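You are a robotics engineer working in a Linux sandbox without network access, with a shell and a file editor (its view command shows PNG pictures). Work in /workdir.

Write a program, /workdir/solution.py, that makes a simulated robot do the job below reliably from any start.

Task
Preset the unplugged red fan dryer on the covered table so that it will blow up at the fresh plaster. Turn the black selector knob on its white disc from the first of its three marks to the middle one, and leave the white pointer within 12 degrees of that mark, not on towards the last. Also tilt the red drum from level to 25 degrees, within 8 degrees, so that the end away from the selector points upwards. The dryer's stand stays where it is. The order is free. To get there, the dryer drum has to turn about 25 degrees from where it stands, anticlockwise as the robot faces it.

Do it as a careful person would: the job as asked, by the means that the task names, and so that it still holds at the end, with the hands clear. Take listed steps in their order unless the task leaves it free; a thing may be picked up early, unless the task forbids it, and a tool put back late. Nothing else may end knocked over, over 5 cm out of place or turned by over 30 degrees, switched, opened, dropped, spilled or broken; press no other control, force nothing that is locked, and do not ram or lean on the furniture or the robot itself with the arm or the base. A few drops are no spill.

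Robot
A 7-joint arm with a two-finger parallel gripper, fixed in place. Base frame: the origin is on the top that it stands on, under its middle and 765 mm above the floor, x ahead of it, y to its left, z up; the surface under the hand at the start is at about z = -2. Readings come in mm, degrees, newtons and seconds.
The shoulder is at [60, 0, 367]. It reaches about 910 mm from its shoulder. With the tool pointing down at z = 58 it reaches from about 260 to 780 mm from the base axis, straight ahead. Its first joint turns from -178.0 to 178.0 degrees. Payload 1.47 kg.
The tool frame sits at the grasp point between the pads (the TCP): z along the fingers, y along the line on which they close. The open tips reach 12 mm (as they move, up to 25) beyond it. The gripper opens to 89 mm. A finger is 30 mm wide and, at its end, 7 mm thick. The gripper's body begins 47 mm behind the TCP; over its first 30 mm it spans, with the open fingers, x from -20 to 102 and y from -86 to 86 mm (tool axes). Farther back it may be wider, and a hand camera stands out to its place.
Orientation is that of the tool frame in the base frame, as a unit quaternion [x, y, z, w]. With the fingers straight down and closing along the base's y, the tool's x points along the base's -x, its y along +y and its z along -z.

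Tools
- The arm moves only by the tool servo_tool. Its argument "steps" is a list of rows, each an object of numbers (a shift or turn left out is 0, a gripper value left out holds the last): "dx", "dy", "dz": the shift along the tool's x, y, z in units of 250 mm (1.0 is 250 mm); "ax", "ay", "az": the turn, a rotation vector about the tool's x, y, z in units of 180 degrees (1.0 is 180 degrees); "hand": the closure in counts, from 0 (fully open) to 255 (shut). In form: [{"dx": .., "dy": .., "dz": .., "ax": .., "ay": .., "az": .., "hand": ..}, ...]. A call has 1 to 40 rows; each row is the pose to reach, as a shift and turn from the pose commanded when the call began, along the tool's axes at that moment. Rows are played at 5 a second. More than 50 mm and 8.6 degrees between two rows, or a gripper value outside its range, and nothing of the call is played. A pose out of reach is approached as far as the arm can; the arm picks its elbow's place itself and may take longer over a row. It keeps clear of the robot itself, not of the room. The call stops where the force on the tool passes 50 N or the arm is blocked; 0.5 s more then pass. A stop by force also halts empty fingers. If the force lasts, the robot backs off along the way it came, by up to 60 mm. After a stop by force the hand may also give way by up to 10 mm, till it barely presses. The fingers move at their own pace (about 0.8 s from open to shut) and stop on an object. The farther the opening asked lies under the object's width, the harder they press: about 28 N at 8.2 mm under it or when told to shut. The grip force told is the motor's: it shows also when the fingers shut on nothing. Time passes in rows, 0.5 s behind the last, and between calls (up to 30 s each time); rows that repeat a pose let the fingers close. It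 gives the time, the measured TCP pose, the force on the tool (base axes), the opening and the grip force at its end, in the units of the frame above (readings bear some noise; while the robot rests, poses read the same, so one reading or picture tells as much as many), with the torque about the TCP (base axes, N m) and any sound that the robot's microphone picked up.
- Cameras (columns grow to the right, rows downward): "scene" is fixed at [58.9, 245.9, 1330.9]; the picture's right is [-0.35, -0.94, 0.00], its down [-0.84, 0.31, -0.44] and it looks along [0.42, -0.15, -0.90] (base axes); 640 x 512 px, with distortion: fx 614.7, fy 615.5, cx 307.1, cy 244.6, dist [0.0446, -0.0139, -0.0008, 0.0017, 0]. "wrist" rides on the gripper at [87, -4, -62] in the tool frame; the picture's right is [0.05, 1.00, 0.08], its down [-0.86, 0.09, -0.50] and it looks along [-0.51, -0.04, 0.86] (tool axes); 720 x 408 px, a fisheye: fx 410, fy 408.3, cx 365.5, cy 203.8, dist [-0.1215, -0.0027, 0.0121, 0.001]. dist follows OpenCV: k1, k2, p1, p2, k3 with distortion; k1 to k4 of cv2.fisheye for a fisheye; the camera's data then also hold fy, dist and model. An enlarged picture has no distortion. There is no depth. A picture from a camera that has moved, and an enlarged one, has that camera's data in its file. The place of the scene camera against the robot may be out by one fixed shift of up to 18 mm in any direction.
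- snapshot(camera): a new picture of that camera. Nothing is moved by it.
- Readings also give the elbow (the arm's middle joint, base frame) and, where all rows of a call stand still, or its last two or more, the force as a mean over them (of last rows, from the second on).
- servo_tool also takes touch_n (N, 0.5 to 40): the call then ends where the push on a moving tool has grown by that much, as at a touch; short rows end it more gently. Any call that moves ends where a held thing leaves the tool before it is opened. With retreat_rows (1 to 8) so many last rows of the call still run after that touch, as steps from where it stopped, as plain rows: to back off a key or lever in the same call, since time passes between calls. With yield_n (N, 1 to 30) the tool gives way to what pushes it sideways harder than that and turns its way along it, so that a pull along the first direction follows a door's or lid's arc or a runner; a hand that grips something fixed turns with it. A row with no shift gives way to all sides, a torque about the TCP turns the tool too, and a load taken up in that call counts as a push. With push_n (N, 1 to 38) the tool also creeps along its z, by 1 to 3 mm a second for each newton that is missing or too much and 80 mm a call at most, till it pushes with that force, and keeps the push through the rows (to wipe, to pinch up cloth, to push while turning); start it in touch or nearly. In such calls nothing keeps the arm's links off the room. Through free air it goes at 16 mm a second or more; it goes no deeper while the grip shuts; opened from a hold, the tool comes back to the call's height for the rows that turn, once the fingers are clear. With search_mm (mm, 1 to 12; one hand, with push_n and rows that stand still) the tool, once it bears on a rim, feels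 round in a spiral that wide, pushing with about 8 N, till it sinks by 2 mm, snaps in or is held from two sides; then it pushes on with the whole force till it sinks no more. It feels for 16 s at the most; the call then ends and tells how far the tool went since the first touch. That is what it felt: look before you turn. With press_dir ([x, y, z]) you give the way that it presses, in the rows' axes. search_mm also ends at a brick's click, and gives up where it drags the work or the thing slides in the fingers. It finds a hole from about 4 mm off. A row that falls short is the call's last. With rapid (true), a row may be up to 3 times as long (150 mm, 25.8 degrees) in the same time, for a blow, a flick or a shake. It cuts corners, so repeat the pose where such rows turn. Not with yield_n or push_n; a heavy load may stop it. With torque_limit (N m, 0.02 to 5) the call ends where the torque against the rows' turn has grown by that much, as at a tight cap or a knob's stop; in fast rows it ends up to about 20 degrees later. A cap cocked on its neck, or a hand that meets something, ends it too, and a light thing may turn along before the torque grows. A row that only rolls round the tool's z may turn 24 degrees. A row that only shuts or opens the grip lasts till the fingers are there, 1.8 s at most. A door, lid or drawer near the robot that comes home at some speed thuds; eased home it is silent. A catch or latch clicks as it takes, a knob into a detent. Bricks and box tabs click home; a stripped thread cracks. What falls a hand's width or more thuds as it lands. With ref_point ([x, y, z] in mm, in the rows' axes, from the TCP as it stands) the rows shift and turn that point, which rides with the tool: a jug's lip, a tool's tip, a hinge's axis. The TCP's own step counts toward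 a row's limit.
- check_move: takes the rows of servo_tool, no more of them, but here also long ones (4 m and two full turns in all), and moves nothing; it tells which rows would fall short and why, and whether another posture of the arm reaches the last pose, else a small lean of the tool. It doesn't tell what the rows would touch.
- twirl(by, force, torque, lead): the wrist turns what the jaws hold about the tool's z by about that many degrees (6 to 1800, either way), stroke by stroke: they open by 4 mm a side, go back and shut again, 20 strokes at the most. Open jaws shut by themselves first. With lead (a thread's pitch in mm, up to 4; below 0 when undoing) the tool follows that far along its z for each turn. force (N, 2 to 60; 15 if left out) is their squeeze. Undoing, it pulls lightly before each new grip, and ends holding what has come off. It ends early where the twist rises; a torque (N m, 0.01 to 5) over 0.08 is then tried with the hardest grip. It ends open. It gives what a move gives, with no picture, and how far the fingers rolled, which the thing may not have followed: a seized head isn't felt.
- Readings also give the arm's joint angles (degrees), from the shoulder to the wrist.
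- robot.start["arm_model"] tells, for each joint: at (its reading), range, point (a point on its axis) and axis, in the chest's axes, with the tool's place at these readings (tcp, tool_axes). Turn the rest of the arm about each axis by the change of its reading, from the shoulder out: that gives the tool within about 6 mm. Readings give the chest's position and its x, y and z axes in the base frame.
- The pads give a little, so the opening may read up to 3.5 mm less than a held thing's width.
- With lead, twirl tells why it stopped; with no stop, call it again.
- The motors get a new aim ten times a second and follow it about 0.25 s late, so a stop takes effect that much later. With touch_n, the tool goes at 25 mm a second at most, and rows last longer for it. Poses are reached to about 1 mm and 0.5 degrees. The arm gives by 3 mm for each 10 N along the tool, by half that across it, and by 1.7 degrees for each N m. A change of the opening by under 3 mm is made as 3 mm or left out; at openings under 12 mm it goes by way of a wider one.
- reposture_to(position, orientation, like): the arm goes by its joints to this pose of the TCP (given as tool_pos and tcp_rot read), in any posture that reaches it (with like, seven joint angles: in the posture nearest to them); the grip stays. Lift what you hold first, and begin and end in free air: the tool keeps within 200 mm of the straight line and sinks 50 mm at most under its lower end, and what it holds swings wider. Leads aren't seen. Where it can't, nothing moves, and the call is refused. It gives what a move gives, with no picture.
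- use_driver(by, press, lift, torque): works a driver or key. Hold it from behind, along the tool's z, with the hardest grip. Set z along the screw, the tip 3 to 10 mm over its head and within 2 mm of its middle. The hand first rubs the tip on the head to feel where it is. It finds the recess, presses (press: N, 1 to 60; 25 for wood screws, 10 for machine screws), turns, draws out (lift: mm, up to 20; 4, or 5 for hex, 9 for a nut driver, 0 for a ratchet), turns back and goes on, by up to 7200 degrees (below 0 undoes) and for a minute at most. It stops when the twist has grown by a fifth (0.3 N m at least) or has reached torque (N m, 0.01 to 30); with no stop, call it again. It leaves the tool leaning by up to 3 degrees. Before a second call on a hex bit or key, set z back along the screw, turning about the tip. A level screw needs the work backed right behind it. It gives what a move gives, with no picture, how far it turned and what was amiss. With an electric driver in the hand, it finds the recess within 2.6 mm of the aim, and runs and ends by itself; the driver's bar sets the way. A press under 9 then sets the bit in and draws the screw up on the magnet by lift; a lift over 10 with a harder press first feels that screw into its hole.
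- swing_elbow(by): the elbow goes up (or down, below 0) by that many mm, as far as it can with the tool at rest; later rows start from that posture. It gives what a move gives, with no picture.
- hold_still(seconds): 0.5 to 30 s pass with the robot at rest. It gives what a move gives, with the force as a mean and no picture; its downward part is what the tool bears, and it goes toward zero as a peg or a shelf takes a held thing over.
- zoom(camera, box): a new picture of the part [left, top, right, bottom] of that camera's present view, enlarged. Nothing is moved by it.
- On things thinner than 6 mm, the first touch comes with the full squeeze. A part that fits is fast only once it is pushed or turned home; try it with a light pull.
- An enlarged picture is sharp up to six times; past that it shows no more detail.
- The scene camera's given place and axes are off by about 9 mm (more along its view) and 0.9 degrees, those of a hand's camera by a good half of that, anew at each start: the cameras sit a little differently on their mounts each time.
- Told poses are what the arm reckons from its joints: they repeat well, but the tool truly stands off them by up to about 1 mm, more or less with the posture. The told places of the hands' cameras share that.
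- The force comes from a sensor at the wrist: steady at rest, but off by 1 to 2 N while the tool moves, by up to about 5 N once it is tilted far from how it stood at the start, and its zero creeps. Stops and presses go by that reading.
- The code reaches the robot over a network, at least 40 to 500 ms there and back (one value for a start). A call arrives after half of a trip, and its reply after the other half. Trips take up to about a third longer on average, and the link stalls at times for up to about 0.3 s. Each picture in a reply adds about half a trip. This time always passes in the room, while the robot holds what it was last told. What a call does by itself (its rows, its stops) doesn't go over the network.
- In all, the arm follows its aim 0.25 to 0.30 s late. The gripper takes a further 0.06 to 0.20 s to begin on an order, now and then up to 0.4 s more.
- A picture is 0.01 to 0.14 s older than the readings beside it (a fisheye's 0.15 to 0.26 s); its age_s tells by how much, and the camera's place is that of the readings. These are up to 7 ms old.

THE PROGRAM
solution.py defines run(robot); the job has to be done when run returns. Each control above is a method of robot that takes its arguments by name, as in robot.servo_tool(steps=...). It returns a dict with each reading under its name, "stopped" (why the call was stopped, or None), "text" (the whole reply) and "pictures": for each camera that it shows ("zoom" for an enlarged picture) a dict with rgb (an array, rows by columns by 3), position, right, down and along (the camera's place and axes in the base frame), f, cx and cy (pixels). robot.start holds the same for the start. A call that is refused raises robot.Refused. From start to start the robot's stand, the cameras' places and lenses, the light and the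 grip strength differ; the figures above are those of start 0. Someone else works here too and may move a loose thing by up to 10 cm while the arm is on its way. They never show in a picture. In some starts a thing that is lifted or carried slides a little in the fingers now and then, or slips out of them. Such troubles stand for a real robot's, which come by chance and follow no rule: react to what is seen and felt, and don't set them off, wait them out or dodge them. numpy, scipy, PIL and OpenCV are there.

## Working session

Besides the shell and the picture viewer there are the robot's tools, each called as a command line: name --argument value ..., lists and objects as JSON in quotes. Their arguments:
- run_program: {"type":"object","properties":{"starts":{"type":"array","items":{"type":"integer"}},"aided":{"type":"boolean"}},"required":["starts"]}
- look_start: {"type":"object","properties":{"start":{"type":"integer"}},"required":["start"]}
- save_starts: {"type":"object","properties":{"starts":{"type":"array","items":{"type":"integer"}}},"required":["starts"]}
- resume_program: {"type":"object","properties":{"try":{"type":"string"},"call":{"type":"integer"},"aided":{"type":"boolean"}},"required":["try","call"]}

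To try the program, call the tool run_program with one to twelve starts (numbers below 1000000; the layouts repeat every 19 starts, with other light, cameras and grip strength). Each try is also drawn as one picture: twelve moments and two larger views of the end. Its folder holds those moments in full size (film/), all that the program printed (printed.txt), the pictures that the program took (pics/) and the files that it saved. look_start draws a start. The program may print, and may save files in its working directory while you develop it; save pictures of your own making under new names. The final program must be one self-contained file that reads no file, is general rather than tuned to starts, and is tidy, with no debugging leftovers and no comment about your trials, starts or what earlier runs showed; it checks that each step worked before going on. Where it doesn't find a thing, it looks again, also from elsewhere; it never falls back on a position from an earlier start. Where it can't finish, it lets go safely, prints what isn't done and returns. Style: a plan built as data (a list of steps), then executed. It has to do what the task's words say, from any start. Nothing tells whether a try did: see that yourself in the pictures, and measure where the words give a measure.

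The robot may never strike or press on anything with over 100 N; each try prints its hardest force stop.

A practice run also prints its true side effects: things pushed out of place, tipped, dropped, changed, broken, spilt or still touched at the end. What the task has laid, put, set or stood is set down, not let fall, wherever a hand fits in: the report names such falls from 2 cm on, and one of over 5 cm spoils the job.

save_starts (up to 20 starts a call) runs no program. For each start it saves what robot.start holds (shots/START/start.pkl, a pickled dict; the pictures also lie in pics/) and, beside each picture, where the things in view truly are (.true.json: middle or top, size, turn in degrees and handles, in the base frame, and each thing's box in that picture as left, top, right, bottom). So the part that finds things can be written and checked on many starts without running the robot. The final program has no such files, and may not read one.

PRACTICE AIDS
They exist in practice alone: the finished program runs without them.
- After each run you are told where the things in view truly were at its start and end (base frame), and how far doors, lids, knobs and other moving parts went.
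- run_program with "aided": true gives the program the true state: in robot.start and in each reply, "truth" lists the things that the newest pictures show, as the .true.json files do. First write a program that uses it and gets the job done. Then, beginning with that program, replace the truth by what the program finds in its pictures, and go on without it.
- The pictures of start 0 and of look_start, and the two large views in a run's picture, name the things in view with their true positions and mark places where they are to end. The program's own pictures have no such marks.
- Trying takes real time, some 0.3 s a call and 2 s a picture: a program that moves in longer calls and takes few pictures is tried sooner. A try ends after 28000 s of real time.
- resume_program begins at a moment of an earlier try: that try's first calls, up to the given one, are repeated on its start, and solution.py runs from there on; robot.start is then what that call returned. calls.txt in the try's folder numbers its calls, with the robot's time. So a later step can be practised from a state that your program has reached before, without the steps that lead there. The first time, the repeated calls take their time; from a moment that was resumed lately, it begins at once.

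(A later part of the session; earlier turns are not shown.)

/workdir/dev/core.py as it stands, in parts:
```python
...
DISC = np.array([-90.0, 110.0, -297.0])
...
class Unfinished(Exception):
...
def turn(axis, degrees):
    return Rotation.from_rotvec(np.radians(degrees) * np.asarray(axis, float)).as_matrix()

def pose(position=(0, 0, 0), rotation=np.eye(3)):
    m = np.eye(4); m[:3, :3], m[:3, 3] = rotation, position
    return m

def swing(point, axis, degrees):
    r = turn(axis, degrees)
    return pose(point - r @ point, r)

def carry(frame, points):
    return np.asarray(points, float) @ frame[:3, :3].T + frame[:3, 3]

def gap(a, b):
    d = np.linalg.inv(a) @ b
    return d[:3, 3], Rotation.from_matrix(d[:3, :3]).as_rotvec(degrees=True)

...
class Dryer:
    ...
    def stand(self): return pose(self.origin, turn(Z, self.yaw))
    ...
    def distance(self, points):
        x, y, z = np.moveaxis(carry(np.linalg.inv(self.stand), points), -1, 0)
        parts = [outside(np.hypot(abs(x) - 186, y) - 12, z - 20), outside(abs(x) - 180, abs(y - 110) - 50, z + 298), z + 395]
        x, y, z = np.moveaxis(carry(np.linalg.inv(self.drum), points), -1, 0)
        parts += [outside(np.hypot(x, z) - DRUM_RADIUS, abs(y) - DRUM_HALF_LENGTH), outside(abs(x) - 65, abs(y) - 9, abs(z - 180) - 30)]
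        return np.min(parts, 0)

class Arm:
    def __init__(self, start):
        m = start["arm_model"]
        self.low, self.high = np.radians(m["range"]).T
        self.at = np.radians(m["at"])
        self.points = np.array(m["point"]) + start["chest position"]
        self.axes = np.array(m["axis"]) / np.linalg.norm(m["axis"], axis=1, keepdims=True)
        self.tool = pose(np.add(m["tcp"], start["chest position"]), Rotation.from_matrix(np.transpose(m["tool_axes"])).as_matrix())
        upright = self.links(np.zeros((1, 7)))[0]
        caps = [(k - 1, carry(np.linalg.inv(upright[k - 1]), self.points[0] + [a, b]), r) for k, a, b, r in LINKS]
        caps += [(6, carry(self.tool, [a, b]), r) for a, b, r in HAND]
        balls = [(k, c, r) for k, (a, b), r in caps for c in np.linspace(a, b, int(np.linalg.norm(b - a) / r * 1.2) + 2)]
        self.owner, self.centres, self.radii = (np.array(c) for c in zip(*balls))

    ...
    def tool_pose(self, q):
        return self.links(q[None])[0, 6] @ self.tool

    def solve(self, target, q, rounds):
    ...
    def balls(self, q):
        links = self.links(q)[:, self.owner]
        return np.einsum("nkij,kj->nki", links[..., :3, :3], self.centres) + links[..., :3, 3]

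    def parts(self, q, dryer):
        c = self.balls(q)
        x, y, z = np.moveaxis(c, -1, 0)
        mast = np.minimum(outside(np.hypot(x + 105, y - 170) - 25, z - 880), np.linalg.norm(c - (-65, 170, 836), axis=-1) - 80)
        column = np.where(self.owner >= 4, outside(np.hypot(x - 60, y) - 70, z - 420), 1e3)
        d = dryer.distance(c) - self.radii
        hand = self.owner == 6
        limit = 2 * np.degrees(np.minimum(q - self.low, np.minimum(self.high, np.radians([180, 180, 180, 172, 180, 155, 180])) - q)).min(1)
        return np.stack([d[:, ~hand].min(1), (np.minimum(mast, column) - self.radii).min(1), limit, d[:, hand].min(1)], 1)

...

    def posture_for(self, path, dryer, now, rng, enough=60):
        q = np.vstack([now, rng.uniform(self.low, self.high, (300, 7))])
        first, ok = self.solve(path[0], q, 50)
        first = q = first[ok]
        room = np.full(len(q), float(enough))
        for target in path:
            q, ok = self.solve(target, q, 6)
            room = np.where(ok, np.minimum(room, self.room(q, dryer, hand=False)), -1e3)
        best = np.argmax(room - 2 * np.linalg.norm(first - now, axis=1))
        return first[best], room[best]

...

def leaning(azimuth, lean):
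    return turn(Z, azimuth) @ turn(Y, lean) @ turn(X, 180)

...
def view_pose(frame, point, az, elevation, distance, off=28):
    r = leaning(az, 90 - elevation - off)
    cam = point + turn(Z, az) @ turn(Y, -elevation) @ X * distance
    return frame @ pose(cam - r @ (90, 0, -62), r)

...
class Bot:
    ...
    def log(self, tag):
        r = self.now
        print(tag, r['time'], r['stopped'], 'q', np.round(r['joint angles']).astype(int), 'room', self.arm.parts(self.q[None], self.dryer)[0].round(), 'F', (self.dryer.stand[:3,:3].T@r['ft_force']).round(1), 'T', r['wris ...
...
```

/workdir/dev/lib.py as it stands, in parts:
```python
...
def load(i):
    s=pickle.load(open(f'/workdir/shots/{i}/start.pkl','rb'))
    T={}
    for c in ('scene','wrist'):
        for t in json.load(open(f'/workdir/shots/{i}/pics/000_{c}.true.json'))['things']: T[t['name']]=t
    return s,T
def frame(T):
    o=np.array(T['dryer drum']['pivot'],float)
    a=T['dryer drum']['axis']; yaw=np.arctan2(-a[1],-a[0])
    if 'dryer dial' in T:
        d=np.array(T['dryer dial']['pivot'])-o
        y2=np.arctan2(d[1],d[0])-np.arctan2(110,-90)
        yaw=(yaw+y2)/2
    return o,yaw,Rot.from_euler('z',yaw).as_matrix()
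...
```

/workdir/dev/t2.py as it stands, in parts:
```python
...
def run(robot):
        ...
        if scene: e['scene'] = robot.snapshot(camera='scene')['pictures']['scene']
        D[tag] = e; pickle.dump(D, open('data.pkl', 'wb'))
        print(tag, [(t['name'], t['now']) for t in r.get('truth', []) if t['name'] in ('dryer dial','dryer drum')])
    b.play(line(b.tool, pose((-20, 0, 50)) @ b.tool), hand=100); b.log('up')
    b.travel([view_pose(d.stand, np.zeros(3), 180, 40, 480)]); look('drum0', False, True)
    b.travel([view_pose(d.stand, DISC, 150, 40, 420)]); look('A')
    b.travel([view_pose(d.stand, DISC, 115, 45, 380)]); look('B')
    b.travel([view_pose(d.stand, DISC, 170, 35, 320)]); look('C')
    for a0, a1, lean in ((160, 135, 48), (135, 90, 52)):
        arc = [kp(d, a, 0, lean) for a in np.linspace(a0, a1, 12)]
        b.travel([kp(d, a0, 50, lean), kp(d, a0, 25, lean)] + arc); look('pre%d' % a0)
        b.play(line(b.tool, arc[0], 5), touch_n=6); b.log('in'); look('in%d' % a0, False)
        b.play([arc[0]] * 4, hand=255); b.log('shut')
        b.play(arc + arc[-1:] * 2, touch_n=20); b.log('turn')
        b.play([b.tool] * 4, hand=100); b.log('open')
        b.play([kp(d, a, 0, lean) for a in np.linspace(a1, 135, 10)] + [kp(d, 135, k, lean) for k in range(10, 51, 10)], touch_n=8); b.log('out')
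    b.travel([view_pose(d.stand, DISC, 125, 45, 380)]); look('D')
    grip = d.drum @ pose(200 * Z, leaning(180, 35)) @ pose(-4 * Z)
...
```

View /workdir/dev/a.png

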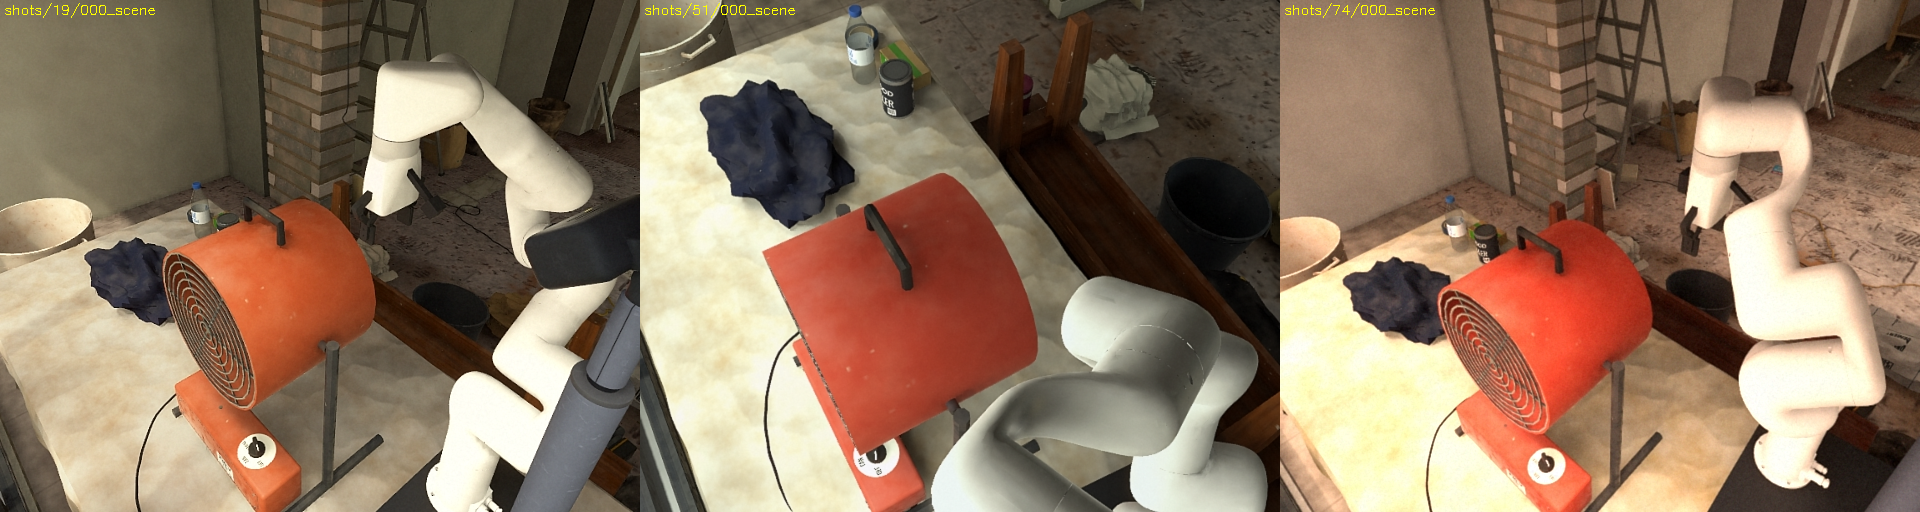

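```bash
cd /workdir/dev; cat > t3.py <<'E'
def kp(d,az,back=0,lean=48,h=16,out=5):
    r=leaning(az,lean)
    return d.stand@pose(DISC+h*Z-r@(15,0,25)+turn(Z,az)@(out+back*.87,0,back*.5),r)
def run(robot):
    robot.start['truth'] = robot.snapshot(camera='wrist')['truth']
    b = Bot(robot); d = b.dryer
    def go(s, tag):
        t = b.arm.tool_pose(s)
        try:
            b.now = robot.reposture_to(position=t[:3, 3].tolist(), orientation=Rotation.from_matrix(t[:3, :3]).as_quat().tolist(), like=np.degrees(s).tolist())
            print(tag, 'ok', np.degrees(s).round(), b.arm.parts(s[None], d)[0].round(), np.degrees(b.q - s).round(1), b.arm.parts(b.q[None], d)[0].round())
        except robot.Refused as e:
            print(tag, 'refused', np.degrees(s).round(), b.arm.parts(s[None], d)[0].round())
    def null(q):
        J = np.array([np.r_[gap(b.arm.tool_pose(q), b.arm.tool_pose(q + 1e-4 * e))] for e in np.eye(7)]).T
        n = np.linalg.svd(J)[2][-1]; return n * np.sign(n[4])
    def family(t, q, sign):
        q = b.arm.solve(t, q[None], 20)[0][0]
        while True:
            yield q
            q = b.arm.solve(t, (q + sign * .01 * null(q))[None], 4)[0][0]
    for back in (90, 70, 50, 35):
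        t = kp(d, 160, back)
        s = next(s for s in family(t, b.q, 1) if b.arm.parts(s[None], d)[0, 1] > 55)
        if b.arm.parts(s[None], d)[0, 0] > 20: go(s, back)
    t = kp(d, 160, 90)
    go(b.arm.solve(t, b.q[None], 20)[0][0], 'back')
    for m in (60, 50, 45, 40, 35, 30, 25, 20):
        s = next(s for s in family(t, b.q, -1) if b.arm.parts(s[None], d)[0, 1] < m); go(s, 'm%d' % m)
    for k in range(5):
        b.now = robot.swing_elbow(by=-8); b.log('swing'); print(b.now['elbow'], b.now['text'][:200])
E
cat core.py t3.py > ../solution.py
```

```text
(no output)
```

resume_program --try "013_start9" --call 33 --aided true

```text
start 9: the simulator could not run this start; take another
```

```bash
cd /workdir/dev; ls ../runs; cat > k9.py <<'E'
from k6 import *
s,T=load(9); o,yaw,_=frame(T); arm=Arm(s); d=Dryer(o,np.degrees(yaw))
def null(q):
    J = np.array([np.r_[gap(arm.tool_pose(q), arm.tool_pose(q + 1e-4 * e))] for e in np.eye(7)]).T
    n = np.linalg.svd(J)[2][-1]; return n * np.sign(n[4])
q0=np.radians([-62,-28,143,121,-41,52,-52])
for back in (90,50,0):
  t=kp(d,160,back,48,16,5)
  q=q0-.3*null(q0)
  for i in range(16):
    q=arm.solve(t,(q+.1*null(q))[None],20)[0][0]; print(back,np.degrees(q),arm.parts(q[None],d)[0])
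E
python k9.py
```

```text
003_start3
004_start4
005_start13
005_start9
006_start13
006_start17
007_start13
007_start17
008_start10
009_start7
013_start9
014_start9
015_start9
90 [-66. -24. 152. 119. -42.  60. -49.] [102.  50.  46.  66.]
90 [-62. -25. 148. 119. -40.  59. -50.] [102.  42.  53.  66.]
90 [-59. -26. 145. 119. -39.  58. -52.] [103.  34.  61.  66.]
90 [-55. -27. 141. 119. -37.  57. -53.] [104.  26.  68.  66.]
90 [-52. -28. 137. 119. -35.  56. -54.] [105.  17.  76.  66.]
90 [-49. -30. 134. 120. -32.  55. -56.] [106.   8.  83.  66.]
90 [-46. -31. 130. 120. -30.  53. -58.] [107.  -2.  89.  66.]
90 [-43. -33. 127. 120. -27.  52. -60.] [107. -12.  95.  66.]
90 [-41. -35. 124. 120. -24.  51. -62.] [107. -22. 101.  66.]
90 [-39. -37. 122. 121. -21.  51. -64.] [107. -32. 103.  66.]
90 [-36. -39. 119. 121. -18.  50. -66.] [107. -42. 103.  66.]
90 [-34. -42. 117. 121. -14.  49. -69.] [107. -51. 102.  66.]
90 [-33. -44. 115. 121. -11.  49. -71.] [107. -57. 102.  66.]
90 [-31. -46. 113. 121.  -7.  48. -74.] [107. -58. 102.  66.]
90 [-30. -49. 111. 121.  -3.  48. -77.] [107. -57. 102.  66.]
90 [-28. -51. 110. 121.   1.  48. -79.] [107. -57. 102.  66.]
50 [-69. -26. 150. 121. -45.  54. -49.] [67. 56. 49. 46.]
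50 [-65. -27. 147. 121. -43.  53. -50.] [67. 48. 57. 46.]
50 [-62. -28. 143. 121. -41.  52. -51.] [68. 39. 64. 46.]
50 [-59. -29. 140. 121. -38.  51. -53.] [69. 30. 71. 46.]
50 [-56. -31. 136. 121. -36.  50. -54.] [71. 21. 78. 46.]
50 [-53. -32. 133. 122. -34.  48. -56.] [72. 11. 84. 46.]
50 [-50. -34. 130. 122. -31.  47. -58.] [74.  1. 90. 46.]
50 [-47. -36. 127. 122. -28.  46. -60.] [76. -9. 96. 46.]
50 [-45. -37. 124. 123. -25.  45. -62.] [ 78. -19.  99.  46.]
50 [-42. -40. 122. 123. -21.  44. -65.] [ 80. -29.  98.  46.]
50 [-40. -42. 120. 123. -18.  44. -67.] [ 83. -39.  98.  46.]
50 [-39. -44. 118. 123. -14.  43. -70.] [ 83. -49.  98.  46.]
50 [-37. -46. 116. 123. -10.  42. -73.] [ 83. -58.  97.  46.]
50 [-35. -48. 114. 123.  -6.  42. -75.] [ 83. -66.  97.  46.]
50 [-34. -51. 113. 123.  -2.  42. -78.] [ 83. -64.  97.  46.]
50 [-33. -53. 112. 123.   2.  42. -81.] [ 83. -65.  97.  46.]
0 [-72. -30. 148. 122. -48.  47. -49.] [26. 64. 53. 14.]
0 [-69. -31. 145. 122. -45.  46. -50.] [27. 56. 60. 14.]
0 [-66. -32. 141. 122. -43.  45. -51.] [28. 47. 67. 14.]
0 [-63. -33. 138. 123. -40.  43. -53.] [29. 39. 74. 14.]
0 [-60. -35. 135. 123. -38.  42. -55.] [31. 30. 80. 14.]
0 [-57. -36. 132. 123. -35.  41. -57.] [33. 20. 86. 14.]
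0 [-55. -38. 129. 123. -32.  40. -59.] [35. 11. 91. 14.]
0 [-52. -40. 127. 124. -28.  38. -61.] [37.  2. 96. 14.]
0 [-50. -41. 125. 124. -25.  37. -64.] [40. -7. 96. 14.]
0 [-48. -43. 123. 124. -21.  37. -66.] [ 42. -16.  95.  14.]
0 [-46. -45. 121. 125. -17.  36. -69.] [ 45. -25.  95.  14.]
0 [-45. -47. 119. 125. -13.  35. -72.] [ 48. -33.  95.  14.]
0 [-43. -49. 118. 125.  -9.  35. -74.] [ 52. -41.  94.  14.]
0 [-42. -51. 117. 125.  -5.  35. -77.] [ 55. -49.  94.  14.]
0 [-41. -54. 115. 125.  -1.  34. -80.] [ 59. -56.  94.  14.]
0 [-39. -56. 114. 125.   3.  34. -83.] [ 59. -64.  94.  14.]
```

```bash
cd /workdir/dev; python - <<'E'
s=open('t3.py').read()
s=s.replace("while True:","for _ in range(150):").replace("family(t, b.q, 1)","family(t, b.q, -1.0)").replace("family(t, b.q, -1) if","family(t, b.q, 1) if")
s=s.replace("def run(robot):\n","def run(robot):\n    import signal; signal.alarm(400)\n")
open('t3.py','w').write(s)
s=open('t2.py').read()
s=s.replace("def run(robot):\n","def run(robot):\n    import signal; signal.alarm(900)\n")
open('t2.py','w').write(s)
E
grep -n family t3.py; cat core.py t3.py > ../solution.py
```

```text
18:    def family(t, q, sign):
25:        s = next(s for s in family(t, b.q, -1.0) if b.arm.parts(s[None], d)[0, 1] > 55)
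30:        s = next(s for s in family(t, b.q, 1) if b.arm.parts(s[None], d)[0, 1] < m); go(s, 'm%d' % m)
```

resume_program --try "013_start9" --call 33 --aided true

```text
start 9: the program ran to its end; ended at 58 s after 19 calls; force stops 0; side effects: none; picture: runs/016_start9/film.png
truly, at the start (base frame, mm): dryer dial middle [312.0, 430.0, 126.0], turned to 0.0 degrees (shut 0.0, open 140.0); dryer drum middle [412.0, 328.0, 411.0], turned to 0.0 degrees (shut 0.0, open 40.0); dryer fan middle [411.0, 338.0, 411.0], turned to 0.0 degrees (shut 0.0, open 360.0)
truly, at the end (base frame, mm): dryer dial middle [312.0, 430.0, 126.0], turned to 0.0 degrees (shut 0.0, open 140.0); dryer drum middle [412.0, 328.0, 411.0], turned to 0.0 degrees (shut 0.0, open 40.0); fan dryer middle [412.0, 328.0, 217.0], turned 5.0 degrees; fan dryer cord middle [268.0, 426.0, 0.0]
truly, parts that move: dryer dial turns from 0 (shut) to 140 (open) degrees: 0 at the start, 0 to 0 on the way, 0 at the end; dryer drum turns from 0 (shut) to 40 (open) degrees: 0 at the start, 0 to 0 on the way, 0 at the end; dryer fan turns from 0 (shut) to 360 (open) degrees: 0 at the start, 0 to 0 on the way, 0 at the end
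49.] [54. 55. 53. 39.] [ 4.1 -1.3 -4.6  0.1  2.9 -1.4 -2. ] [55. 45. 62. 39.]
back refused [-60. -26. 146. 119. -39.  58. -51.] [103.  37.  58.  66.]
m60 refused [-60. -26. 146. 119. -39.  58. -51.] [103.  37.  58.  66.]
m50 refused [-60. -26. 146. 119. -39.  58. -51.] [103.  37.  58.  66.]
m45 refused [-60. -26. 146. 119. -39.  58. -51.] [103.  37.  58.  66.]
m40 refused [-60. -26. 146. 119. -39.  58. -51.] [103.  37.  58.  66.]
m35 refused [-59. -26. 145. 119. -39.  58. -52.] [103.  34.  61.  66.]
m30 refused [-57. -27. 142. 119. -38.  57. -52.] [103.  29.  65.  66.]
m25 refused [-55. -27. 140. 119. -36.  57. -53.] [104.  24.  69.  66.]
m20 refused [-53. -28. 138. 119. -35.  56. -54.] [104.  20.  73.  66.]
swing 53.8 None q [-64 -29 144 121 -42  50 -51] room [55. 45. 62. 39.] F [-0.3 -0.1 -0.5] T [0.0, -0.08, 0.02] w 53.9 0.1 [0.0, 0.0] 
[11.0, 174.1, 603.0] time: 53.8
tool_pos: [269.8, 441.5, 175.6]
tcp_rot: [0.118, 0.906, -0.054, 0.402]
ft_force: [-0.3, -0.1, -0.5]
wrist_torque: [0.0, -0.08, 0.02]
gripper_width: 53.9
grasp_force: 0.1
joint angles: [-64.
swing 54.9 None q [-64 -29 144 121 -42  50 -51] room [55. 45. 62. 39.] F [-0.2 -0.1 -0.7] T [-0.01, -0.1, 0.01] w 53.9 0.1 [0.0, 0.0] 
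[11.0, 174.1, 603.0] time: 54.9
tool_pos: [269.8, 441.5, 175.6]
tcp_rot: [0.118, 0.906, -0.054, 0.402]
ft_force: [-0.2, -0.1, -0.7]
wrist_torque: [-0.01, -0.1, 0.01]
gripper_width: 53.9
grasp_force: 0.1
joint angles: [-64
swing 56.0 None q [-64 -29 144 121 -42  50 -51] room [55. 45. 62. 39.] F [-0.2 -0.1 -0.6] T [0.0, -0.09, 0.01] w 53.9 0.2 [0.0, 0.0] 
[11.0, 174.1, 603.0] time: 56.0
tool_pos: [269.8, 441.5, 175.6]
tcp_rot: [0.118, 0.906, -0.054, 0.402]
ft_force: [-0.2, -0.1, -0.6]
wrist_torque: [0.0, -0.09, 0.01]
gripper_width: 53.9
grasp_force: 0.2
joint angles: [-64.
swing 57.1 None q [-64 -29 144 121 -42  50 -51] room [55. 45. 62. 39.] F [ 0.1 -0.2 -0.6] T [0.0, -0.06, 0.01] w 53.9 0.0 [0.0, 0.0] 
[11.0, 174.1, 603.0] time: 57.1
tool_pos: [269.8, 441.5, 175.6]
tcp_rot: [0.118, 0.906, -0.054, 0.402]
ft_force: [0.1, -0.2, -0.6]
wrist_torque: [0.0, -0.06, 0.01]
gripper_width: 53.9
grasp_force: 0.0
joint angles: [-64.4
swing 58.2 None q [-64 -29 144 121 -42  50 -51] room [55. 45. 62. 39.] F [-0.  -0.3 -0.7] T [0.01, -0.08, 0.03] w 53.9 0.1 [0.0, 0.0] 
[11.0, 174.1, 603.0] time: 58.2
tool_pos: [269.8, 441.5, 175.6]
tcp_rot: [0.118, 0.906, -0.054, 0.402]
ft_force: [0.0, -0.3, -0.7]
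wrist_torque: [0.01, -0.08, 0.03]
gripper_width: 53.9
grasp_force: 0.1
joint angles: [-64.
```

```bash
cd /workdir; head -6 runs/016_start9/printed.txt; grep -h "hop" runs/00[6-9]*/printed.txt | awk '{print}' | head -40
```

```text
90 ok [-69. -24. 155. 118. -43.  61. -48.] [101.  56.  39.  66.] [ 5.3 -1.4 -6.1  0.   2.8 -1.5 -2. ] [101.  44.  52.  66.]
70 ok [-68. -25. 153. 119. -44.  57. -49.] [84. 55. 45. 56.] [ 4.2 -1.1 -4.8  0.   2.5 -1.2 -1.8] [84. 45. 54. 57.]
50 ok [-68. -26. 150. 120. -44.  54. -49.] [67. 55. 49. 46.] [ 3.2 -1.  -3.7 -0.   2.1 -1.1 -1.6] [66. 48. 57. 47.]
35 ok [-69. -28. 149. 121. -45.  52. -49.] [54. 55. 53. 39.] [ 4.1 -1.3 -4.6  0.1  2.9 -1.4 -2. ] [55. 45. 62. 39.]
back refused [-60. -26. 146. 119. -39.  58. -51.] [103.  37.  58.  66.]
m60 refused [-60. -26. 146. 119. -39.  58. -51.] [103.  37.  58.  66.]
  hop 2.6 None 3.7 [167.  82.  94. 128.]
  hop 3.9 None 3.0 [158.  80. 121.  89.]
  hop 5.2 None 5.4 [105.  76.  96.  69.]
  hop 7.0 None 4.1 [128.  79.  86. 109.]
  hop 8.4 None 3.1 [177.  58.  75. 119.]
  hop 9.7 None 1.8 [96. 37. 30. 57.]
  hop 3.0 None 2.5 [134.  59.  74.  70.]
  hop 4.6 None 2.5 [127.  88.  89.  51.]
  hop 6.2 None 2.1 [150. 111. 104.  51.]
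  hop 7.8 None 1.7 [214. 124. 120. 157.]
  hop 9.6 None 3.3 [150. 164. 129.  86.]
  hop 11.1 None 0.2 [ 94. 159. 138.  69.]
  hop 13.9 None 5.3 [169. 146. 139. 107.]
  hop 15.5 None 2.1 [188.  59. 128. 125.]
  hop 17.1 None 2.6 [118.  76. 106.  81.]
  hop 18.7 None 3.8 [96. 49. 61. 57.]
```

```bash
cd /workdir/dev; python - <<'E'
s=open('core.py').read()
s=s.replace("np.hypot(x + 105, y - 170) - 25","np.hypot(x + 105, y - 170) - 45").replace("axis=-1) - 80)","axis=-1) - 90)")
a=s.index("    def posture_for"); b=s.index("def leaning")
s=s[:a]+'''    def follow(self, path, q, dryer):
        room = np.full((len(q), 3), 1e3)
        for target in path:
            q, ok = self.solve(target, q, 6)
            room = np.where(ok[:, None], np.minimum(room, self.parts(q, dryer)[:, :3]), -1e3)
        return room

    def posture_for(self, path, dryer, now, rng):
        q, ok = self.solve(path[0], np.vstack([now, rng.uniform(self.low, self.high, (400, 7))]), 50)
        q = q[ok]
        for _ in range(2):
            room = self.follow(path, q, dryer)
            cost = np.exp((60 - room) / 12).sum(1) + np.linalg.norm(q - now, axis=1)
            best = np.argsort(cost)[:10]
            found = q[best[0]], room[best[0]]
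            q, ok = self.solve(path[0], np.vstack([q[best], np.repeat(q[best], 15, 0) + rng.normal(0, .15, (150, 7))]), 12)
            q = q[ok]
        return found

    def route(self, a, b, dryer, rng):
        ends = self.parts(np.array([a, b]), dryer)
        def free(p, q):
            s = np.linspace(p, q, int(abs(q - p).max() / 0.04) + 2)
            need = np.minimum(45, np.minimum(ends[0] - 3 + 30 * np.linalg.norm(s - a, axis=1, keepdims=True), ends[1] - 3 + 30 * np.linalg.norm(s - b, axis=1, keepdims=True)))
            return (self.parts(s, dryer) >= need).all()
        def sweep(via):
            c = self.balls(np.vstack([np.linspace(a, via, 6), np.linspace(via, b, 6)]))
            return np.linalg.norm(np.diff(c, axis=0), axis=-1).max(1).sum()
        if free(a, b):
            return [a, b]
        for spread in (0.2, 0.4, 0.7, 1.0):
            vias = a + rng.uniform(0, 1, (300, 1)) * (b - a) + rng.normal(0, spread, (300, 7))
            vias = vias[self.room(vias, dryer) > 45]
            for via in sorted(vias, key=sweep):
                if free(a, via) and free(via, b):
                    return [a, via, b]
        raise Unfinished("no route")

'''+s[b:]
open('core.py','w').write(s)
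E
cat > k10.py <<'E'
from k6 import *
import time
O=np.zeros(3)
for k in list(range(19))+[34,53,58,72]:
    s,T=load(k); o,yaw,_=frame(T); arm=Arm(s); d=Dryer(o,np.degrees(yaw)); rng=np.random.default_rng(0)
    q=np.radians(s['joint angles']); q=arm.solve(pose((-20,0,50))@arm.tool_pose(q),q[None],10)[0][0]
    K=lambda a,b,l:kp(d,a,b,l,16,5)
    grip = d.drum @ pose(200 * Z, leaning(180, 35)) @ pose(-4 * Z)
    arc = [swing(d.origin, -d.stand[:3, 0], a) @ grip for a in np.linspace(0, 25, 6)]; back = pose(-70 * Z)
    P=[[view_pose(d.stand,O,180,40,480)],[view_pose(d.stand,DISC,150,40,420)],[view_pose(d.stand,DISC,115,45,380)],
       [K(160,50,48),K(160,25,48)]+[K(a,0,48) for a in np.linspace(160,135,6)]+[K(135,50,48)],
       [K(135,50,52),K(135,25,52)]+[K(a,0,52) for a in np.linspace(135,90,8)],[view_pose(d.stand,DISC,125,45,380)],[grip@back]+arc+[arc[-1]@back],[view_pose(d.stand,O,180,40,480)]]
    out=[];t=time.time();lo=np.full(3,1e9);hi=-lo
    for p in P:
        g,room=arm.posture_for(p,d,q,rng)
        try: w=arm.route(q,g,d,rng)
        except Unfinished: w=[]
        for a,b in zip(w,w[1:]):
            c=carry(np.linalg.inv(d.stand),arm.balls(np.linspace(a,b,20))).reshape(-1,3); lo=np.minimum(lo,c.min(0)); hi=np.maximum(hi,c.max(0))
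        out.append('%s%d/%.1f'%(room,len(w),np.linalg.norm(g-q))); q=g[None]
        for x in p: q,_=arm.solve(x,q,8)
        if p is P[4]:
            for x in p[::-1]: q,_=arm.solve(x,q,8)
        q=q[0]
    print(k,round(time.time()-t),*out,lo[:2],hi[:2])
E
timeout 500 python k10.py | sed 's/\.\]/]/g; s/\. / /g; s/  */ /g'
```

```text
0 4 [206 62 60]2/0.6 [166 84 100]3/1.6 [103 90 144]2/0.7 [54 30 48]3/4.8 [43 66 60]3/6.5 [106 84 90]2/0.8 [ 79 121 54]3/1.8 [206 59 63]0/3.2 [-504 -383] [-37 514]
1 3 [213 56 64]2/0.9 [166 79 91]3/1.8 [100 116 140]2/0.9 [54 88 61]3/4.2 [65 72 73]3/4.4 [113 90 122]2/1.0 [ 79 144 56]3/2.3 [213 55 64]3/3.4 [-590 -290] [-36 440]
2 4 [246 77 75]2/0.6 [166 85 98]2/1.6 [107 84 146]2/0.8 [54 31 44]3/4.8 [42 59 59]0/6.3 [111 81 88]2/0.9 [ 79 106 68]3/1.8 [246 74 78]3/2.8 [-562 -368] [ 71 474]
3 3 [257 71 71]2/0.9 [166 75 138]3/1.4 [ 94 56 126]2/1.0 [25 41 85]3/2.1 [38 49 58]0/4.7 [113 70 72]2/0.8 [79 76 56]3/1.6 [159 87 49]3/1.7 [-547 -443] [-37 358]
4 3 [249 69 68]2/1.5 [166 71 150]3/1.5 [ 86 55 113]2/1.2 [26 39 96]3/2.2 [31 43 53]0/4.7 [113 62 64]2/0.8 [79 55 63]3/1.9 [247 70 67]3/2.5 [-563 -428] [-31 358]
5 4 [214 64 65]0/5.4 [166 82 104]2/1.5 [105 79 148]2/0.8 [50 31 50]3/4.8 [43 66 59]3/6.4 [108 90 86]2/0.8 [ 79 116 59]3/1.8 [214 62 66]3/3.0 [-512 -303] [-27 519]
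6 4 [239 70 69]2/0.5 [166 96 84]2/1.6 [107 86 134]2/0.8 [54 47 45]3/6.4 [42 82 71]3/5.0 [109 130 101]2/0.9 [ 79 144 67]3/1.7 [239 70 69]3/3.6 [-679 -271] [ 6 559]
7 2 [241 57 74]3/4.9 [166 85 140]2/1.6 [ 88 88 123]2/0.8 [53 58 78]3/3.2 [ 54 100 79]2/0.1 [113 120 131]2/0.8 [ 79 121 67]3/2.1 [241 56 74]2/2.0 [-596 -333] [-37 358]
8 6 [209 72 66]0/5.3 [166 90 93]2/1.6 [103 83 138]2/0.7 [54 43 38]0/6.4 [42 53 76]0/5.0 [106 101 102]2/0.8 [ 79 139 54]3/1.8 [209 71 67]0/3.3 [-517 -293] [-37 358]
9 4 [134 37 43]3/4.8 [101 56 131]2/2.3 [102 55 60]3/3.3 [ 21 41 101]0/4.9 [17 28 50]0/4.6 [108 52 57]2/0.7 [79 52 57]3/1.6 [134 37 44]3/2.0 [-452 -450] [ 93 359]
10 4 [214 56 63]2/0.9 [137 84 92]2/1.9 [ 89 141 100]2/1.3 [54 87 62]3/6.2 [65 72 70]3/4.3 [113 91 118]2/1.0 [ 79 144 57]3/2.3 [214 56 64]3/3.5 [-589 -286] [ 42 448]
11 2 [206 68 58]2/0.9 [166 81 132]2/1.5 [ 92 73 130]2/1.9 [39 46 71]3/3.0 [53 91 93]2/0.1 [113 108 122]2/0.7 [ 79 128 70]3/2.0 [216 56 73]2/1.9 [-551 -359] [-37 358]
12 5 [214 59 62]3/5.5 [166 69 117]2/1.4 [106 68 142]2/0.9 [54 41 38]0/6.7 [42 56 62]0/5.1 [109 82 82]2/0.7 [78 96 63]3/1.8 [214 58 63]3/2.5 [-749 -621] [-37 358]
13 3 [228 44 72]3/1.4 [166 100 94]2/1.5 [101 132 144]2/0.7 [54 72 57]3/4.8 [65 54 79]3/5.1 [107 81 126]3/1.6 [79 61 68]3/1.7 [228 44 73]2/0.9 [-588 -296] [-30 580]
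14 2 [226 67 62]2/0.7 [166 80 128]2/1.6 [100 75 133]2/1.9 [54 64 72]3/3.3 [ 60 100 79]2/0.1 [113 118 133]2/0.8 [ 79 134 78]3/2.0 [260 57 79]2/2.1 [-609 -328] [-37 358]
15 3 [185 43 52]2/1.2 [166 54 89]3/1.5 [103 74 143]2/0.9 [19 60 66]3/1.5 [43 48 48]0/4.5 [108 69 76]2/0.8 [79 88 61]3/1.8 [185 43 52]3/2.8 [-508 -399] [-37 358]
16 3 [224 68 70]3/5.4 [166 77 112]2/1.4 [106 66 145]2/0.9 [51 32 45]3/4.8 [42 65 62]3/6.5 [110 89 88]2/0.8 [ 79 110 65]3/1.8 [224 66 72]3/2.3 [-764 -613] [-16 498]
17 2 [271 79 74]2/0.8 [166 84 144]2/1.3 [ 97 56 123]2/1.3 [26 59 66]3/3.6 [38 51 65]2/0.1 [113 74 76]2/0.8 [ 79 108 51]3/1.6 [178 110 55]2/1.8 [-552 -465] [-37 358]
18 4 [213 60 61]2/0.7 [166 75 112]2/1.5 [106 75 142]2/0.8 [54 40 36]0/6.7 [43 63 57]0/5.1 [109 86 84]2/0.8 [ 79 113 62]3/1.9 [213 58 63]3/2.7 [-516 -448] [143 358]
34 3 [183 43 51]2/1.1 [166 54 86]3/1.5 [103 74 143]2/0.9 [19 60 66]3/1.5 [43 48 48]0/4.5 [108 69 76]2/0.8 [79 88 61]3/1.8 [185 43 52]3/2.8 [-497 -382] [ -3 358]
53 3 [182 43 51]2/1.1 [166 54 86]3/1.5 [103 74 143]2/0.9 [19 60 66]3/1.5 [43 48 48]0/4.5 [108 69 76]2/0.8 [79 88 61]3/1.8 [185 43 52]3/2.8 [-497 -382] [ -2 358]
58 2 [213 56 64]2/1.6 [166 79 91]3/1.8 [100 116 140]2/0.9 [54 88 61]3/4.2 [65 72 73]3/4.4 [113 90 122]2/1.0 [ 79 144 56]3/2.3 [213 55 64]3/3.4 [-590 -290] [-36 440]
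72 3 [182 43 51]2/1.1 [166 54 85]3/1.5 [103 74 143]2/0.9 [19 60 66]3/1.5 [43 48 48]0/4.5 [108 69 76]2/0.8 [79 87 61]3/1.8 [185 43 52]3/2.8 [-498 -382] [ -2 358]
```

```bash
cd /workdir/dev; cat > k11.py <<'E'
from k6 import *
for k in list(range(19)):
    s,T=load(k); o,yaw,_=frame(T); arm=Arm(s); d=Dryer(o,np.degrees(yaw)); rng=np.random.default_rng(0)
    if k==0: print(np.degrees(arm.low),np.degrees(arm.high))
    arm.low[5]=np.radians(-10); q=np.radians(s['joint angles'])
    K=lambda a,b,l=None:kp(d,a,b,l if l else np.interp(a,[90,130,145],[52,52,48]),16,5)
    P=[[K(160,50),K(160,25)]+[K(a,0) for a in np.linspace(160,135,6)]+[K(135,50)],
       [K(135,50),K(135,25)]+[K(a,0) for a in np.linspace(135,90,8)],
       [K(160,50),K(160,25)]+[K(a,0) for a in np.linspace(160,90,15)]]
    out=[]
    for p in P:
        g,room=arm.posture_for(p,d,q,rng); out+= [room,np.degrees(g)]
    g,_=arm.solve(p[2],g[None],10); c=arm.balls(g)[0]; dd=np.where(arm.owner<6,d.distance(c)-arm.radii,999); i=dd.argmin()
    print(k,*out,arm.owner[i],carry(np.linalg.inv(d.stand),c[i]))
E
timeout 500 python k11.py | sed 's/\.\]/]/g; s/\. / /g; s/  */ /g'
```

```text
[-175 -116 -175 -3 -175 -95 -175] [175 118 175 181 175 178 175]
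0 [18 67 50] [109 4 -40 147 -65 52 -39] [37 67 61] [-76 -22 144 127 -38 63 -41] [19 57 50] [-64 -4 132 147 -65 51 -40] 5 [-218 152 -18]
1 [39 41 35] [-76 -40 93 155 -21 23 -72] [62 74 72] [-90 -56 105 132 8 49 -78] [39 41 35] [-76 -40 93 154 -22 23 -72] 5 [-246 109 -31]
2 [19 57 54] [112 8 -46 145 -70 44 -42] [38 41 90] [ 77 21 -8 124 -50 66 -38] [20 49 54] [-60 -10 126 145 -68 43 -42] 5 [-219 149 -18]
3 [26 39 85] [115 26 -48 129 -46 42 -53] [37 55 55] [-81 -38 147 105 -29 67 -51] [25 48 63] [-67 -25 134 129 -48 43 -52] 5 [-228 132 -21]
4 [26 38 93] [113 27 -41 124 -47 44 -54] [31 44 54] [-78 -41 148 99 -28 68 -53] [26 45 56] [-69 -26 140 124 -48 45 -54] 5 [-229 130 -21]
5 [20 50 56] [-62 -11 127 144 -61 46 -42] [37 68 60] [-79 -26 144 124 -35 62 -43] [21 44 55] [-54 -14 119 144 -58 44 -44] 5 [-221 144 -19]
6 [20 52 42] [131 -0 -84 151 -80 46 -40] [39 54 77] [ 53 15 -0 132 -57 64 -36] [20 52 42] [-48 0 95 151 -80 47 -40] 5 [-218 150 -18]
7 [55 64 71] [-87 -51 107 133 -0 33 -85] [55 97 75] [-99 -70 106 106 20 65 -83] [52 66 71] [-88 -49 108 133 -4 33 -82] 5 [-209 153 -151]
8 [20 46 45] [-50 -6 111 149 -66 47 -40] [37 76 63] [-79 -21 142 130 -39 61 -41] [20 44 45] [-44 -8 105 149 -65 46 -41] 5 [-221 146 -18]
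9 [ 21 39 101] [110 26 -28 120 -45 55 -49] [17 32 49] [-74 -43 151 94 -24 75 -49] [16 31 49] [-66 -27 148 121 -43 54 -50] 5 [-226 136 -20]
10 [38 41 32] [-75 -39 91 156 -24 21 -71] [62 72 69] [-90 -55 104 134 7 47 -78] [38 41 32] [-75 -39 91 156 -24 21 -71] 5 [-245 110 -30]
11 [44 48 71] [-80 -44 108 136 -11 34 -75] [57 74 78] [-91 -69 107 110 19 65 -81] [44 48 72] [-81 -44 108 136 -11 34 -75] 5 [-251 105 -34]
12 [21 46 65] [-62 -15 129 139 -55 46 -45] [36 63 58] [-79 -30 145 118 -32 65 -45] [22 45 65] [-59 -16 126 139 -53 45 -46] 5 [-223 141 -19]
13 [ 55 118 49] [-109 -83 102 148 62 39 -132] [62 54 78] [ 50 57 -73 130 8 49 -78] [55 41 43] [ 68 66 -77 150 41 26 -117] 5 [-209 153 -151]
14 [55 70 60] [-89 -49 107 136 -4 27 -84] [62 97 74] [-99 -71 106 110 21 60 -86] [55 70 60] [-89 -49 107 136 -4 27 -84] 5 [-209 153 -151]
15 [19 57 66] [106 11 -28 139 -59 52 -41] [37 50 49] [-74 -28 151 118 -34 67 -43] [19 49 55] [-66 -12 143 139 -58 50 -42] 5 [-219 148 -18]
16 [22 46 62] [-59 -18 120 141 -54 42 -47] [36 66 62] [-80 -30 142 119 -32 62 -46] [23 44 62] [-55 -20 117 141 -52 40 -48] 5 [-225 137 -20]
17 [28 48 73] [-70 -30 130 126 -42 40 -57] [38 51 66] [-82 -44 139 101 -22 65 -56] [28 48 67] [-70 -30 130 126 -42 40 -57] 5 [-233 125 -23]
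18 [20 50 62] [116 13 -48 141 -58 47 -43] [37 63 58] [-78 -28 145 120 -34 64 -44] [21 44 61] [-58 -14 125 141 -56 45 -45] 5 [-222 143 -19]
```

```bash
cd /workdir/dev; cat > k11.py <<'E'
from k6 import *
for k in [0,1,3,4,6,9,10,13,15,17]:
    s,T=load(k); o,yaw,_=frame(T); arm=Arm(s); d=Dryer(o,np.degrees(yaw)); rng=np.random.default_rng(0)
    arm.low[5]=np.radians(-10); q=np.radians(s['joint angles'])
    for l in (50,51):
        K=lambda a,b:kp(d,a,b,l,17,6)
        p=[K(160,50),K(160,25)]+[K(a,0) for a in np.linspace(160,90,15)]
        g,room=arm.posture_for(p,d,q,rng); x=g[None]; R=[]
        for t in p+[K(87,0),K(84,0)]:
            x,ok=arm.solve(t,x,8); R.append(arm.parts(x,d)[0,0] if ok[0] else -99)
            if t is p[-1]:
                c=arm.balls(x)[0]; dd=np.where(arm.owner<6,d.distance(c)-arm.radii,999); i=dd.argmin(); e=np.degrees(x[0])
        print(k,l,room,np.array(R),e,arm.owner[i],carry(np.linalg.inv(d.stand),c[i]))
E
timeout 500 python k11.py | sed 's/\.\]/]/g; s/\. / /g; s/  */ /g'
```

```text
0 50 [28 80 51] [72 50 29 28 29 30 32 35 39 41 42 43 44 45 45 46 45 45 45] [-97 -41 148 101 -10 84 -36] 4 [-164 216 41]
0 51 [33 80 51] [76 54 34 33 34 35 37 40 44 45 46 47 48 49 49 49 48 48 46] [-98 -42 149 100 -10 85 -35] 4 [-163 220 39]
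1 50 [35 58 39] [81 60 40 38 36 35 35 37 39 42 46 50 55 58 58 58 59 60 58] [-134 -51 128 103 3 80 -49] 4 [-152 231 22]
1 51 [33 62 47] [76 54 34 33 34 36 38 41 41 42 42 42 43 42 41 38 34 31 28] [ 14 37 -13 101 -22 85 -29] 3 [-191 210 53]
3 50 [33 52 58] [76 56 36 34 33 33 34 35 38 41 43 41 39 38 38 35 33 30 28] [-101 -61 146 67 -1 98 -41] 4 [-179 201 18]
3 51 [36 51 57] [80 59 39 38 37 37 38 40 42 46 47 44 42 42 41 39 36 33 31] [-101 -62 146 65 -2 100 -41] 4 [-178 204 15]
4 50 [26 43 54] [78 57 38 36 35 34 34 36 38 41 42 39 36 35 34 30 26 22 19] [-100 -67 148 53 -2 105 -42] 4 [-178 194 9]
4 51 [28 44 52] [81 61 41 39 38 38 39 40 42 46 45 42 40 38 37 33 28 25 17] [-101 -68 149 51 -3 106 -41] 4 [-177 197 6]
6 50 [29 68 41] [72 50 29 29 29 30 32 34 37 41 45 50 56 60 60 61 60 59 58] [-101 -46 135 103 -6 76 -47] 5 [ -90 242 -154]
6 51 [33 55 42] [76 54 33 33 34 35 38 41 45 46 47 48 48 49 49 48 47 44 42] [ 52 37 -13 101 -26 83 -32] 3 [-201 219 52]
9 50 [12 26 49] [76 55 35 33 32 32 33 34 36 33 30 28 27 24 22 17 12 7 0] [-95 -65 150 57 1 106 -34] 4 [-179 178 17]
9 51 [13 31 45] [79 58 38 37 36 36 37 39 39 35 32 31 30 27 23 19 13 6 -1] [-96 -66 152 55 -1 108 -34] 4 [-177 180 14]
10 50 [33 66 37] [78 56 35 34 33 33 34 35 38 41 46 50 56 58 58 59 60 60 59] [-135 -48 130 104 1 79 -48] 4 [-150 232 24]
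10 51 [33 65 44] [76 54 34 33 34 36 39 42 41 42 43 43 43 42 42 38 34 32 28] [ 12 36 -10 102 -24 85 -28] 3 [-190 210 55]
13 50 [ 60 113 36] [89 76 65 63 62 61 61 60 60 61 61 61 62 62 62 61 60 59 58] [-157 -93 93 95 44 98 -79] 5 [ -90 242 -155]
13 51 [ 63 112 36] [92 79 68 66 65 64 64 63 63 64 64 64 64 65 64 64 63 62 61] [-157 -94 93 94 44 99 -79] 5 [ -90 244 -157]
15 50 [29 54 54] [72 51 30 29 29 30 32 34 38 40 39 39 40 41 40 40 38 37 36] [-91 -48 148 89 -5 89 -36] 4 [-166 209 35]
15 51 [34 54 52] [77 55 34 34 34 35 36 39 43 44 43 43 44 44 44 43 41 41 37] [-91 -49 149 88 -6 90 -36] 4 [-165 212 32]
17 50 [32 52 63] [79 59 40 38 37 36 36 37 39 42 46 44 40 38 37 35 32 28 24] [-108 -67 144 58 2 102 -43] 4 [-183 198 11]
17 51 [34 51 62] [83 62 43 41 40 40 40 41 43 46 50 47 44 42 41 38 34 30 27] [-109 -68 144 56 1 104 -43] 4 [-182 201 8]
```

```bash
cd /workdir/dev; python - <<'E'
s=open('core.py').read()
s=s.replace('''np.radians(m["range"]).T\n''','''np.radians(m["range"]).T\n        self.low[5] = np.radians(-10)\n''')
open('core.py','w').write(s)
s=open('t2.py').read()
s=s.replace("lean=48,h=16,out=5","lean=50,h=17,out=6").replace("((160, 135, 48), (135, 90, 52))","((160, 90, 50),)").replace("np.linspace(a0, a1, 12)","np.linspace(a0, a1, 24)")
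open('t2.py','w').write(s)
s=open('k10.py').read()
a=s.index("       [K(160,50,48)"); b=s.index("[view_pose(d.stand,DISC,125")
s=s[:a]+"       [K(160,50,50),K(160,25,50)]+[K(a,0,50) for a in np.linspace(160,90,10)]+[K(a,0,50) for a in (100,110,120,135)]+[K(135,50,50)],"+s[b:]
s=s.replace("l,16,5","l,17,6").replace("if p is P[4]","if 0")
open('k10.py','w').write(s)
E
timeout 500 python k10.py | sed 's/\.\]/]/g; s/\. / /g; s/  */ /g'; cat core.py t2.py > ../solution.py
```

```text
0 3 [206 62 60]2/0.6 [166 84 100]3/1.6 [103 90 144]2/0.7 [29 78 51]3/4.8 [106 83 93]2/0.9 [ 79 120 54]3/1.8 [206 60 62]0/3.2 [-504 -383] [-37 358]
1 3 [213 56 64]2/0.9 [142 85 95]2/1.9 [ 87 144 90]2/1.4 [34 62 40]3/5.2 [107 139 120]2/0.8 [ 79 144 56]3/1.9 [213 56 64]3/3.4 [-533 -291] [ -7 358]
2 2 [246 77 75]2/0.6 [166 85 97]2/1.6 [107 84 146]2/0.8 [29 66 55]3/4.7 [111 81 87]2/0.9 [ 79 104 68]3/1.7 [246 73 78]3/2.9 [-562 -368] [ -1 358]
3 2 [257 71 71]2/0.9 [166 75 138]3/1.4 [ 94 56 126]2/1.0 [33 48 57]3/3.5 [113 70 71]2/0.8 [79 59 71]3/1.7 [257 71 71]3/2.3 [-547 -443] [-37 358]
4 3 [249 69 68]2/1.5 [166 71 150]3/1.5 [ 85 55 113]2/1.2 [26 39 54]3/3.5 [113 62 64]2/0.8 [79 55 63]3/1.8 [247 70 67]3/2.5 [-563 -428] [ 80 358]
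5 3 [214 63 65]0/5.4 [166 82 104]2/1.5 [105 79 148]2/0.8 [29 69 57]3/4.7 [108 89 90]2/0.8 [ 79 117 59]3/1.8 [214 62 67]3/3.0 [-512 -303] [-21 358]
6 2 [239 70 69]2/0.5 [166 96 84]2/1.6 [107 85 134]2/0.8 [29 55 42]3/1.8 [110 87 117]2/1.1 [ 79 120 76]3/1.9 [239 77 65]3/1.4 [-573 -266] [-37 358]
7 2 [241 57 74]3/4.9 [166 85 140]2/1.6 [ 88 88 123]2/0.8 [44 71 73]2/3.0 [113 128 114]2/0.7 [ 79 121 67]3/1.9 [241 56 74]2/2.0 [-562 -333] [-37 358]
8 3 [209 72 66]0/5.3 [166 90 93]2/1.6 [103 84 138]2/0.8 [29 49 47]3/1.6 [106 88 122]2/0.9 [ 79 111 80]3/1.7 [209 73 65]3/1.3 [-517 -299] [-36 358]
9 3 [134 37 43]3/4.8 [101 56 131]2/2.3 [102 55 60]3/3.3 [12 27 49]0/1.7 [107 54 54]2/0.7 [79 52 57]3/1.6 [134 37 43]3/2.0 [-452 -469] [ 93 359]
10 2 [214 56 64]2/0.9 [136 85 92]2/2.0 [ 88 141 100]2/1.3 [29 66 43]3/2.8 [107 88 119]2/1.0 [79 67 80]2/2.3 [214 56 64]3/1.6 [-526 -278] [-37 358]
11 2 [206 68 58]2/0.9 [166 80 132]2/1.5 [ 92 73 130]2/1.9 [42 57 73]2/3.0 [113 114 110]2/0.7 [ 79 127 70]3/1.9 [216 56 73]2/1.9 [-532 -359] [-37 358]
12 3 [214 59 62]3/5.5 [166 69 117]2/1.4 [106 68 142]2/0.9 [30 55 62]3/4.7 [109 82 82]2/0.7 [78 97 63]3/1.8 [214 58 63]3/2.5 [-749 -621] [-37 358]
13 3 [228 45 73]3/1.4 [166 100 94]2/1.5 [101 132 144]2/0.7 [ 60 118 36]3/3.5 [113 144 91]2/0.9 [ 79 144 58]3/2.9 [228 44 73]3/3.0 [-828 -295] [-37 369]
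14 2 [226 67 62]2/0.7 [166 80 128]2/1.6 [100 75 133]2/1.9 [49 72 62]2/3.2 [113 126 117]2/0.7 [ 79 134 78]3/1.8 [260 57 79]2/2.1 [-588 -328] [-37 358]
15 2 [184 43 51]2/1.2 [166 54 86]3/1.5 [103 74 143]2/0.9 [29 50 49]3/4.7 [108 68 78]2/0.8 [79 87 61]3/1.8 [185 43 51]3/2.8 [-508 -399] [ 18 358]
16 3 [224 68 70]3/5.4 [166 77 112]2/1.4 [106 66 145]2/0.9 [30 58 64]3/4.5 [110 90 88]2/0.7 [ 79 109 65]3/1.8 [224 65 73]3/2.3 [-764 -613] [-37 358]
17 2 [272 78 74]2/0.8 [166 84 144]2/1.3 [ 97 56 123]2/1.3 [32 49 64]3/3.6 [113 74 75]2/0.8 [79 57 68]3/1.7 [273 76 75]3/2.2 [-552 -465] [-37 358]
18 2 [213 60 61]2/0.7 [166 75 112]2/1.5 [106 75 141]2/0.8 [29 60 59]3/4.8 [109 85 85]2/0.8 [ 79 108 61]3/1.8 [213 58 63]3/2.6 [-508 -408] [-37 358]
34 2 [181 43 50]2/1.1 [166 54 86]3/1.5 [103 74 143]2/0.9 [29 50 49]3/4.7 [108 68 78]2/0.8 [79 87 61]3/1.8 [185 43 52]3/2.8 [-497 -382] [ 19 358]
53 2 [181 43 50]2/1.1 [166 54 86]3/1.5 [103 74 143]2/0.9 [29 50 49]3/4.7 [108 68 78]2/0.8 [79 87 61]3/1.8 [185 43 51]3/2.8 [-497 -382] [ 18 358]
58 2 [213 56 64]2/1.6 [142 85 95]2/1.9 [ 87 144 90]2/1.4 [29 63 46]3/2.9 [106 87 123]2/1.0 [79 67 81]2/2.3 [213 56 64]3/1.6 [-520 -283] [-37 358]
72 2 [181 43 50]2/1.1 [166 54 86]3/1.5 [103 74 143]2/0.9 [29 50 49]3/4.6 [108 68 78]2/0.8 [79 87 61]3/1.8 [185 43 51]3/2.8 [-498 -382] [ 18 358]
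```

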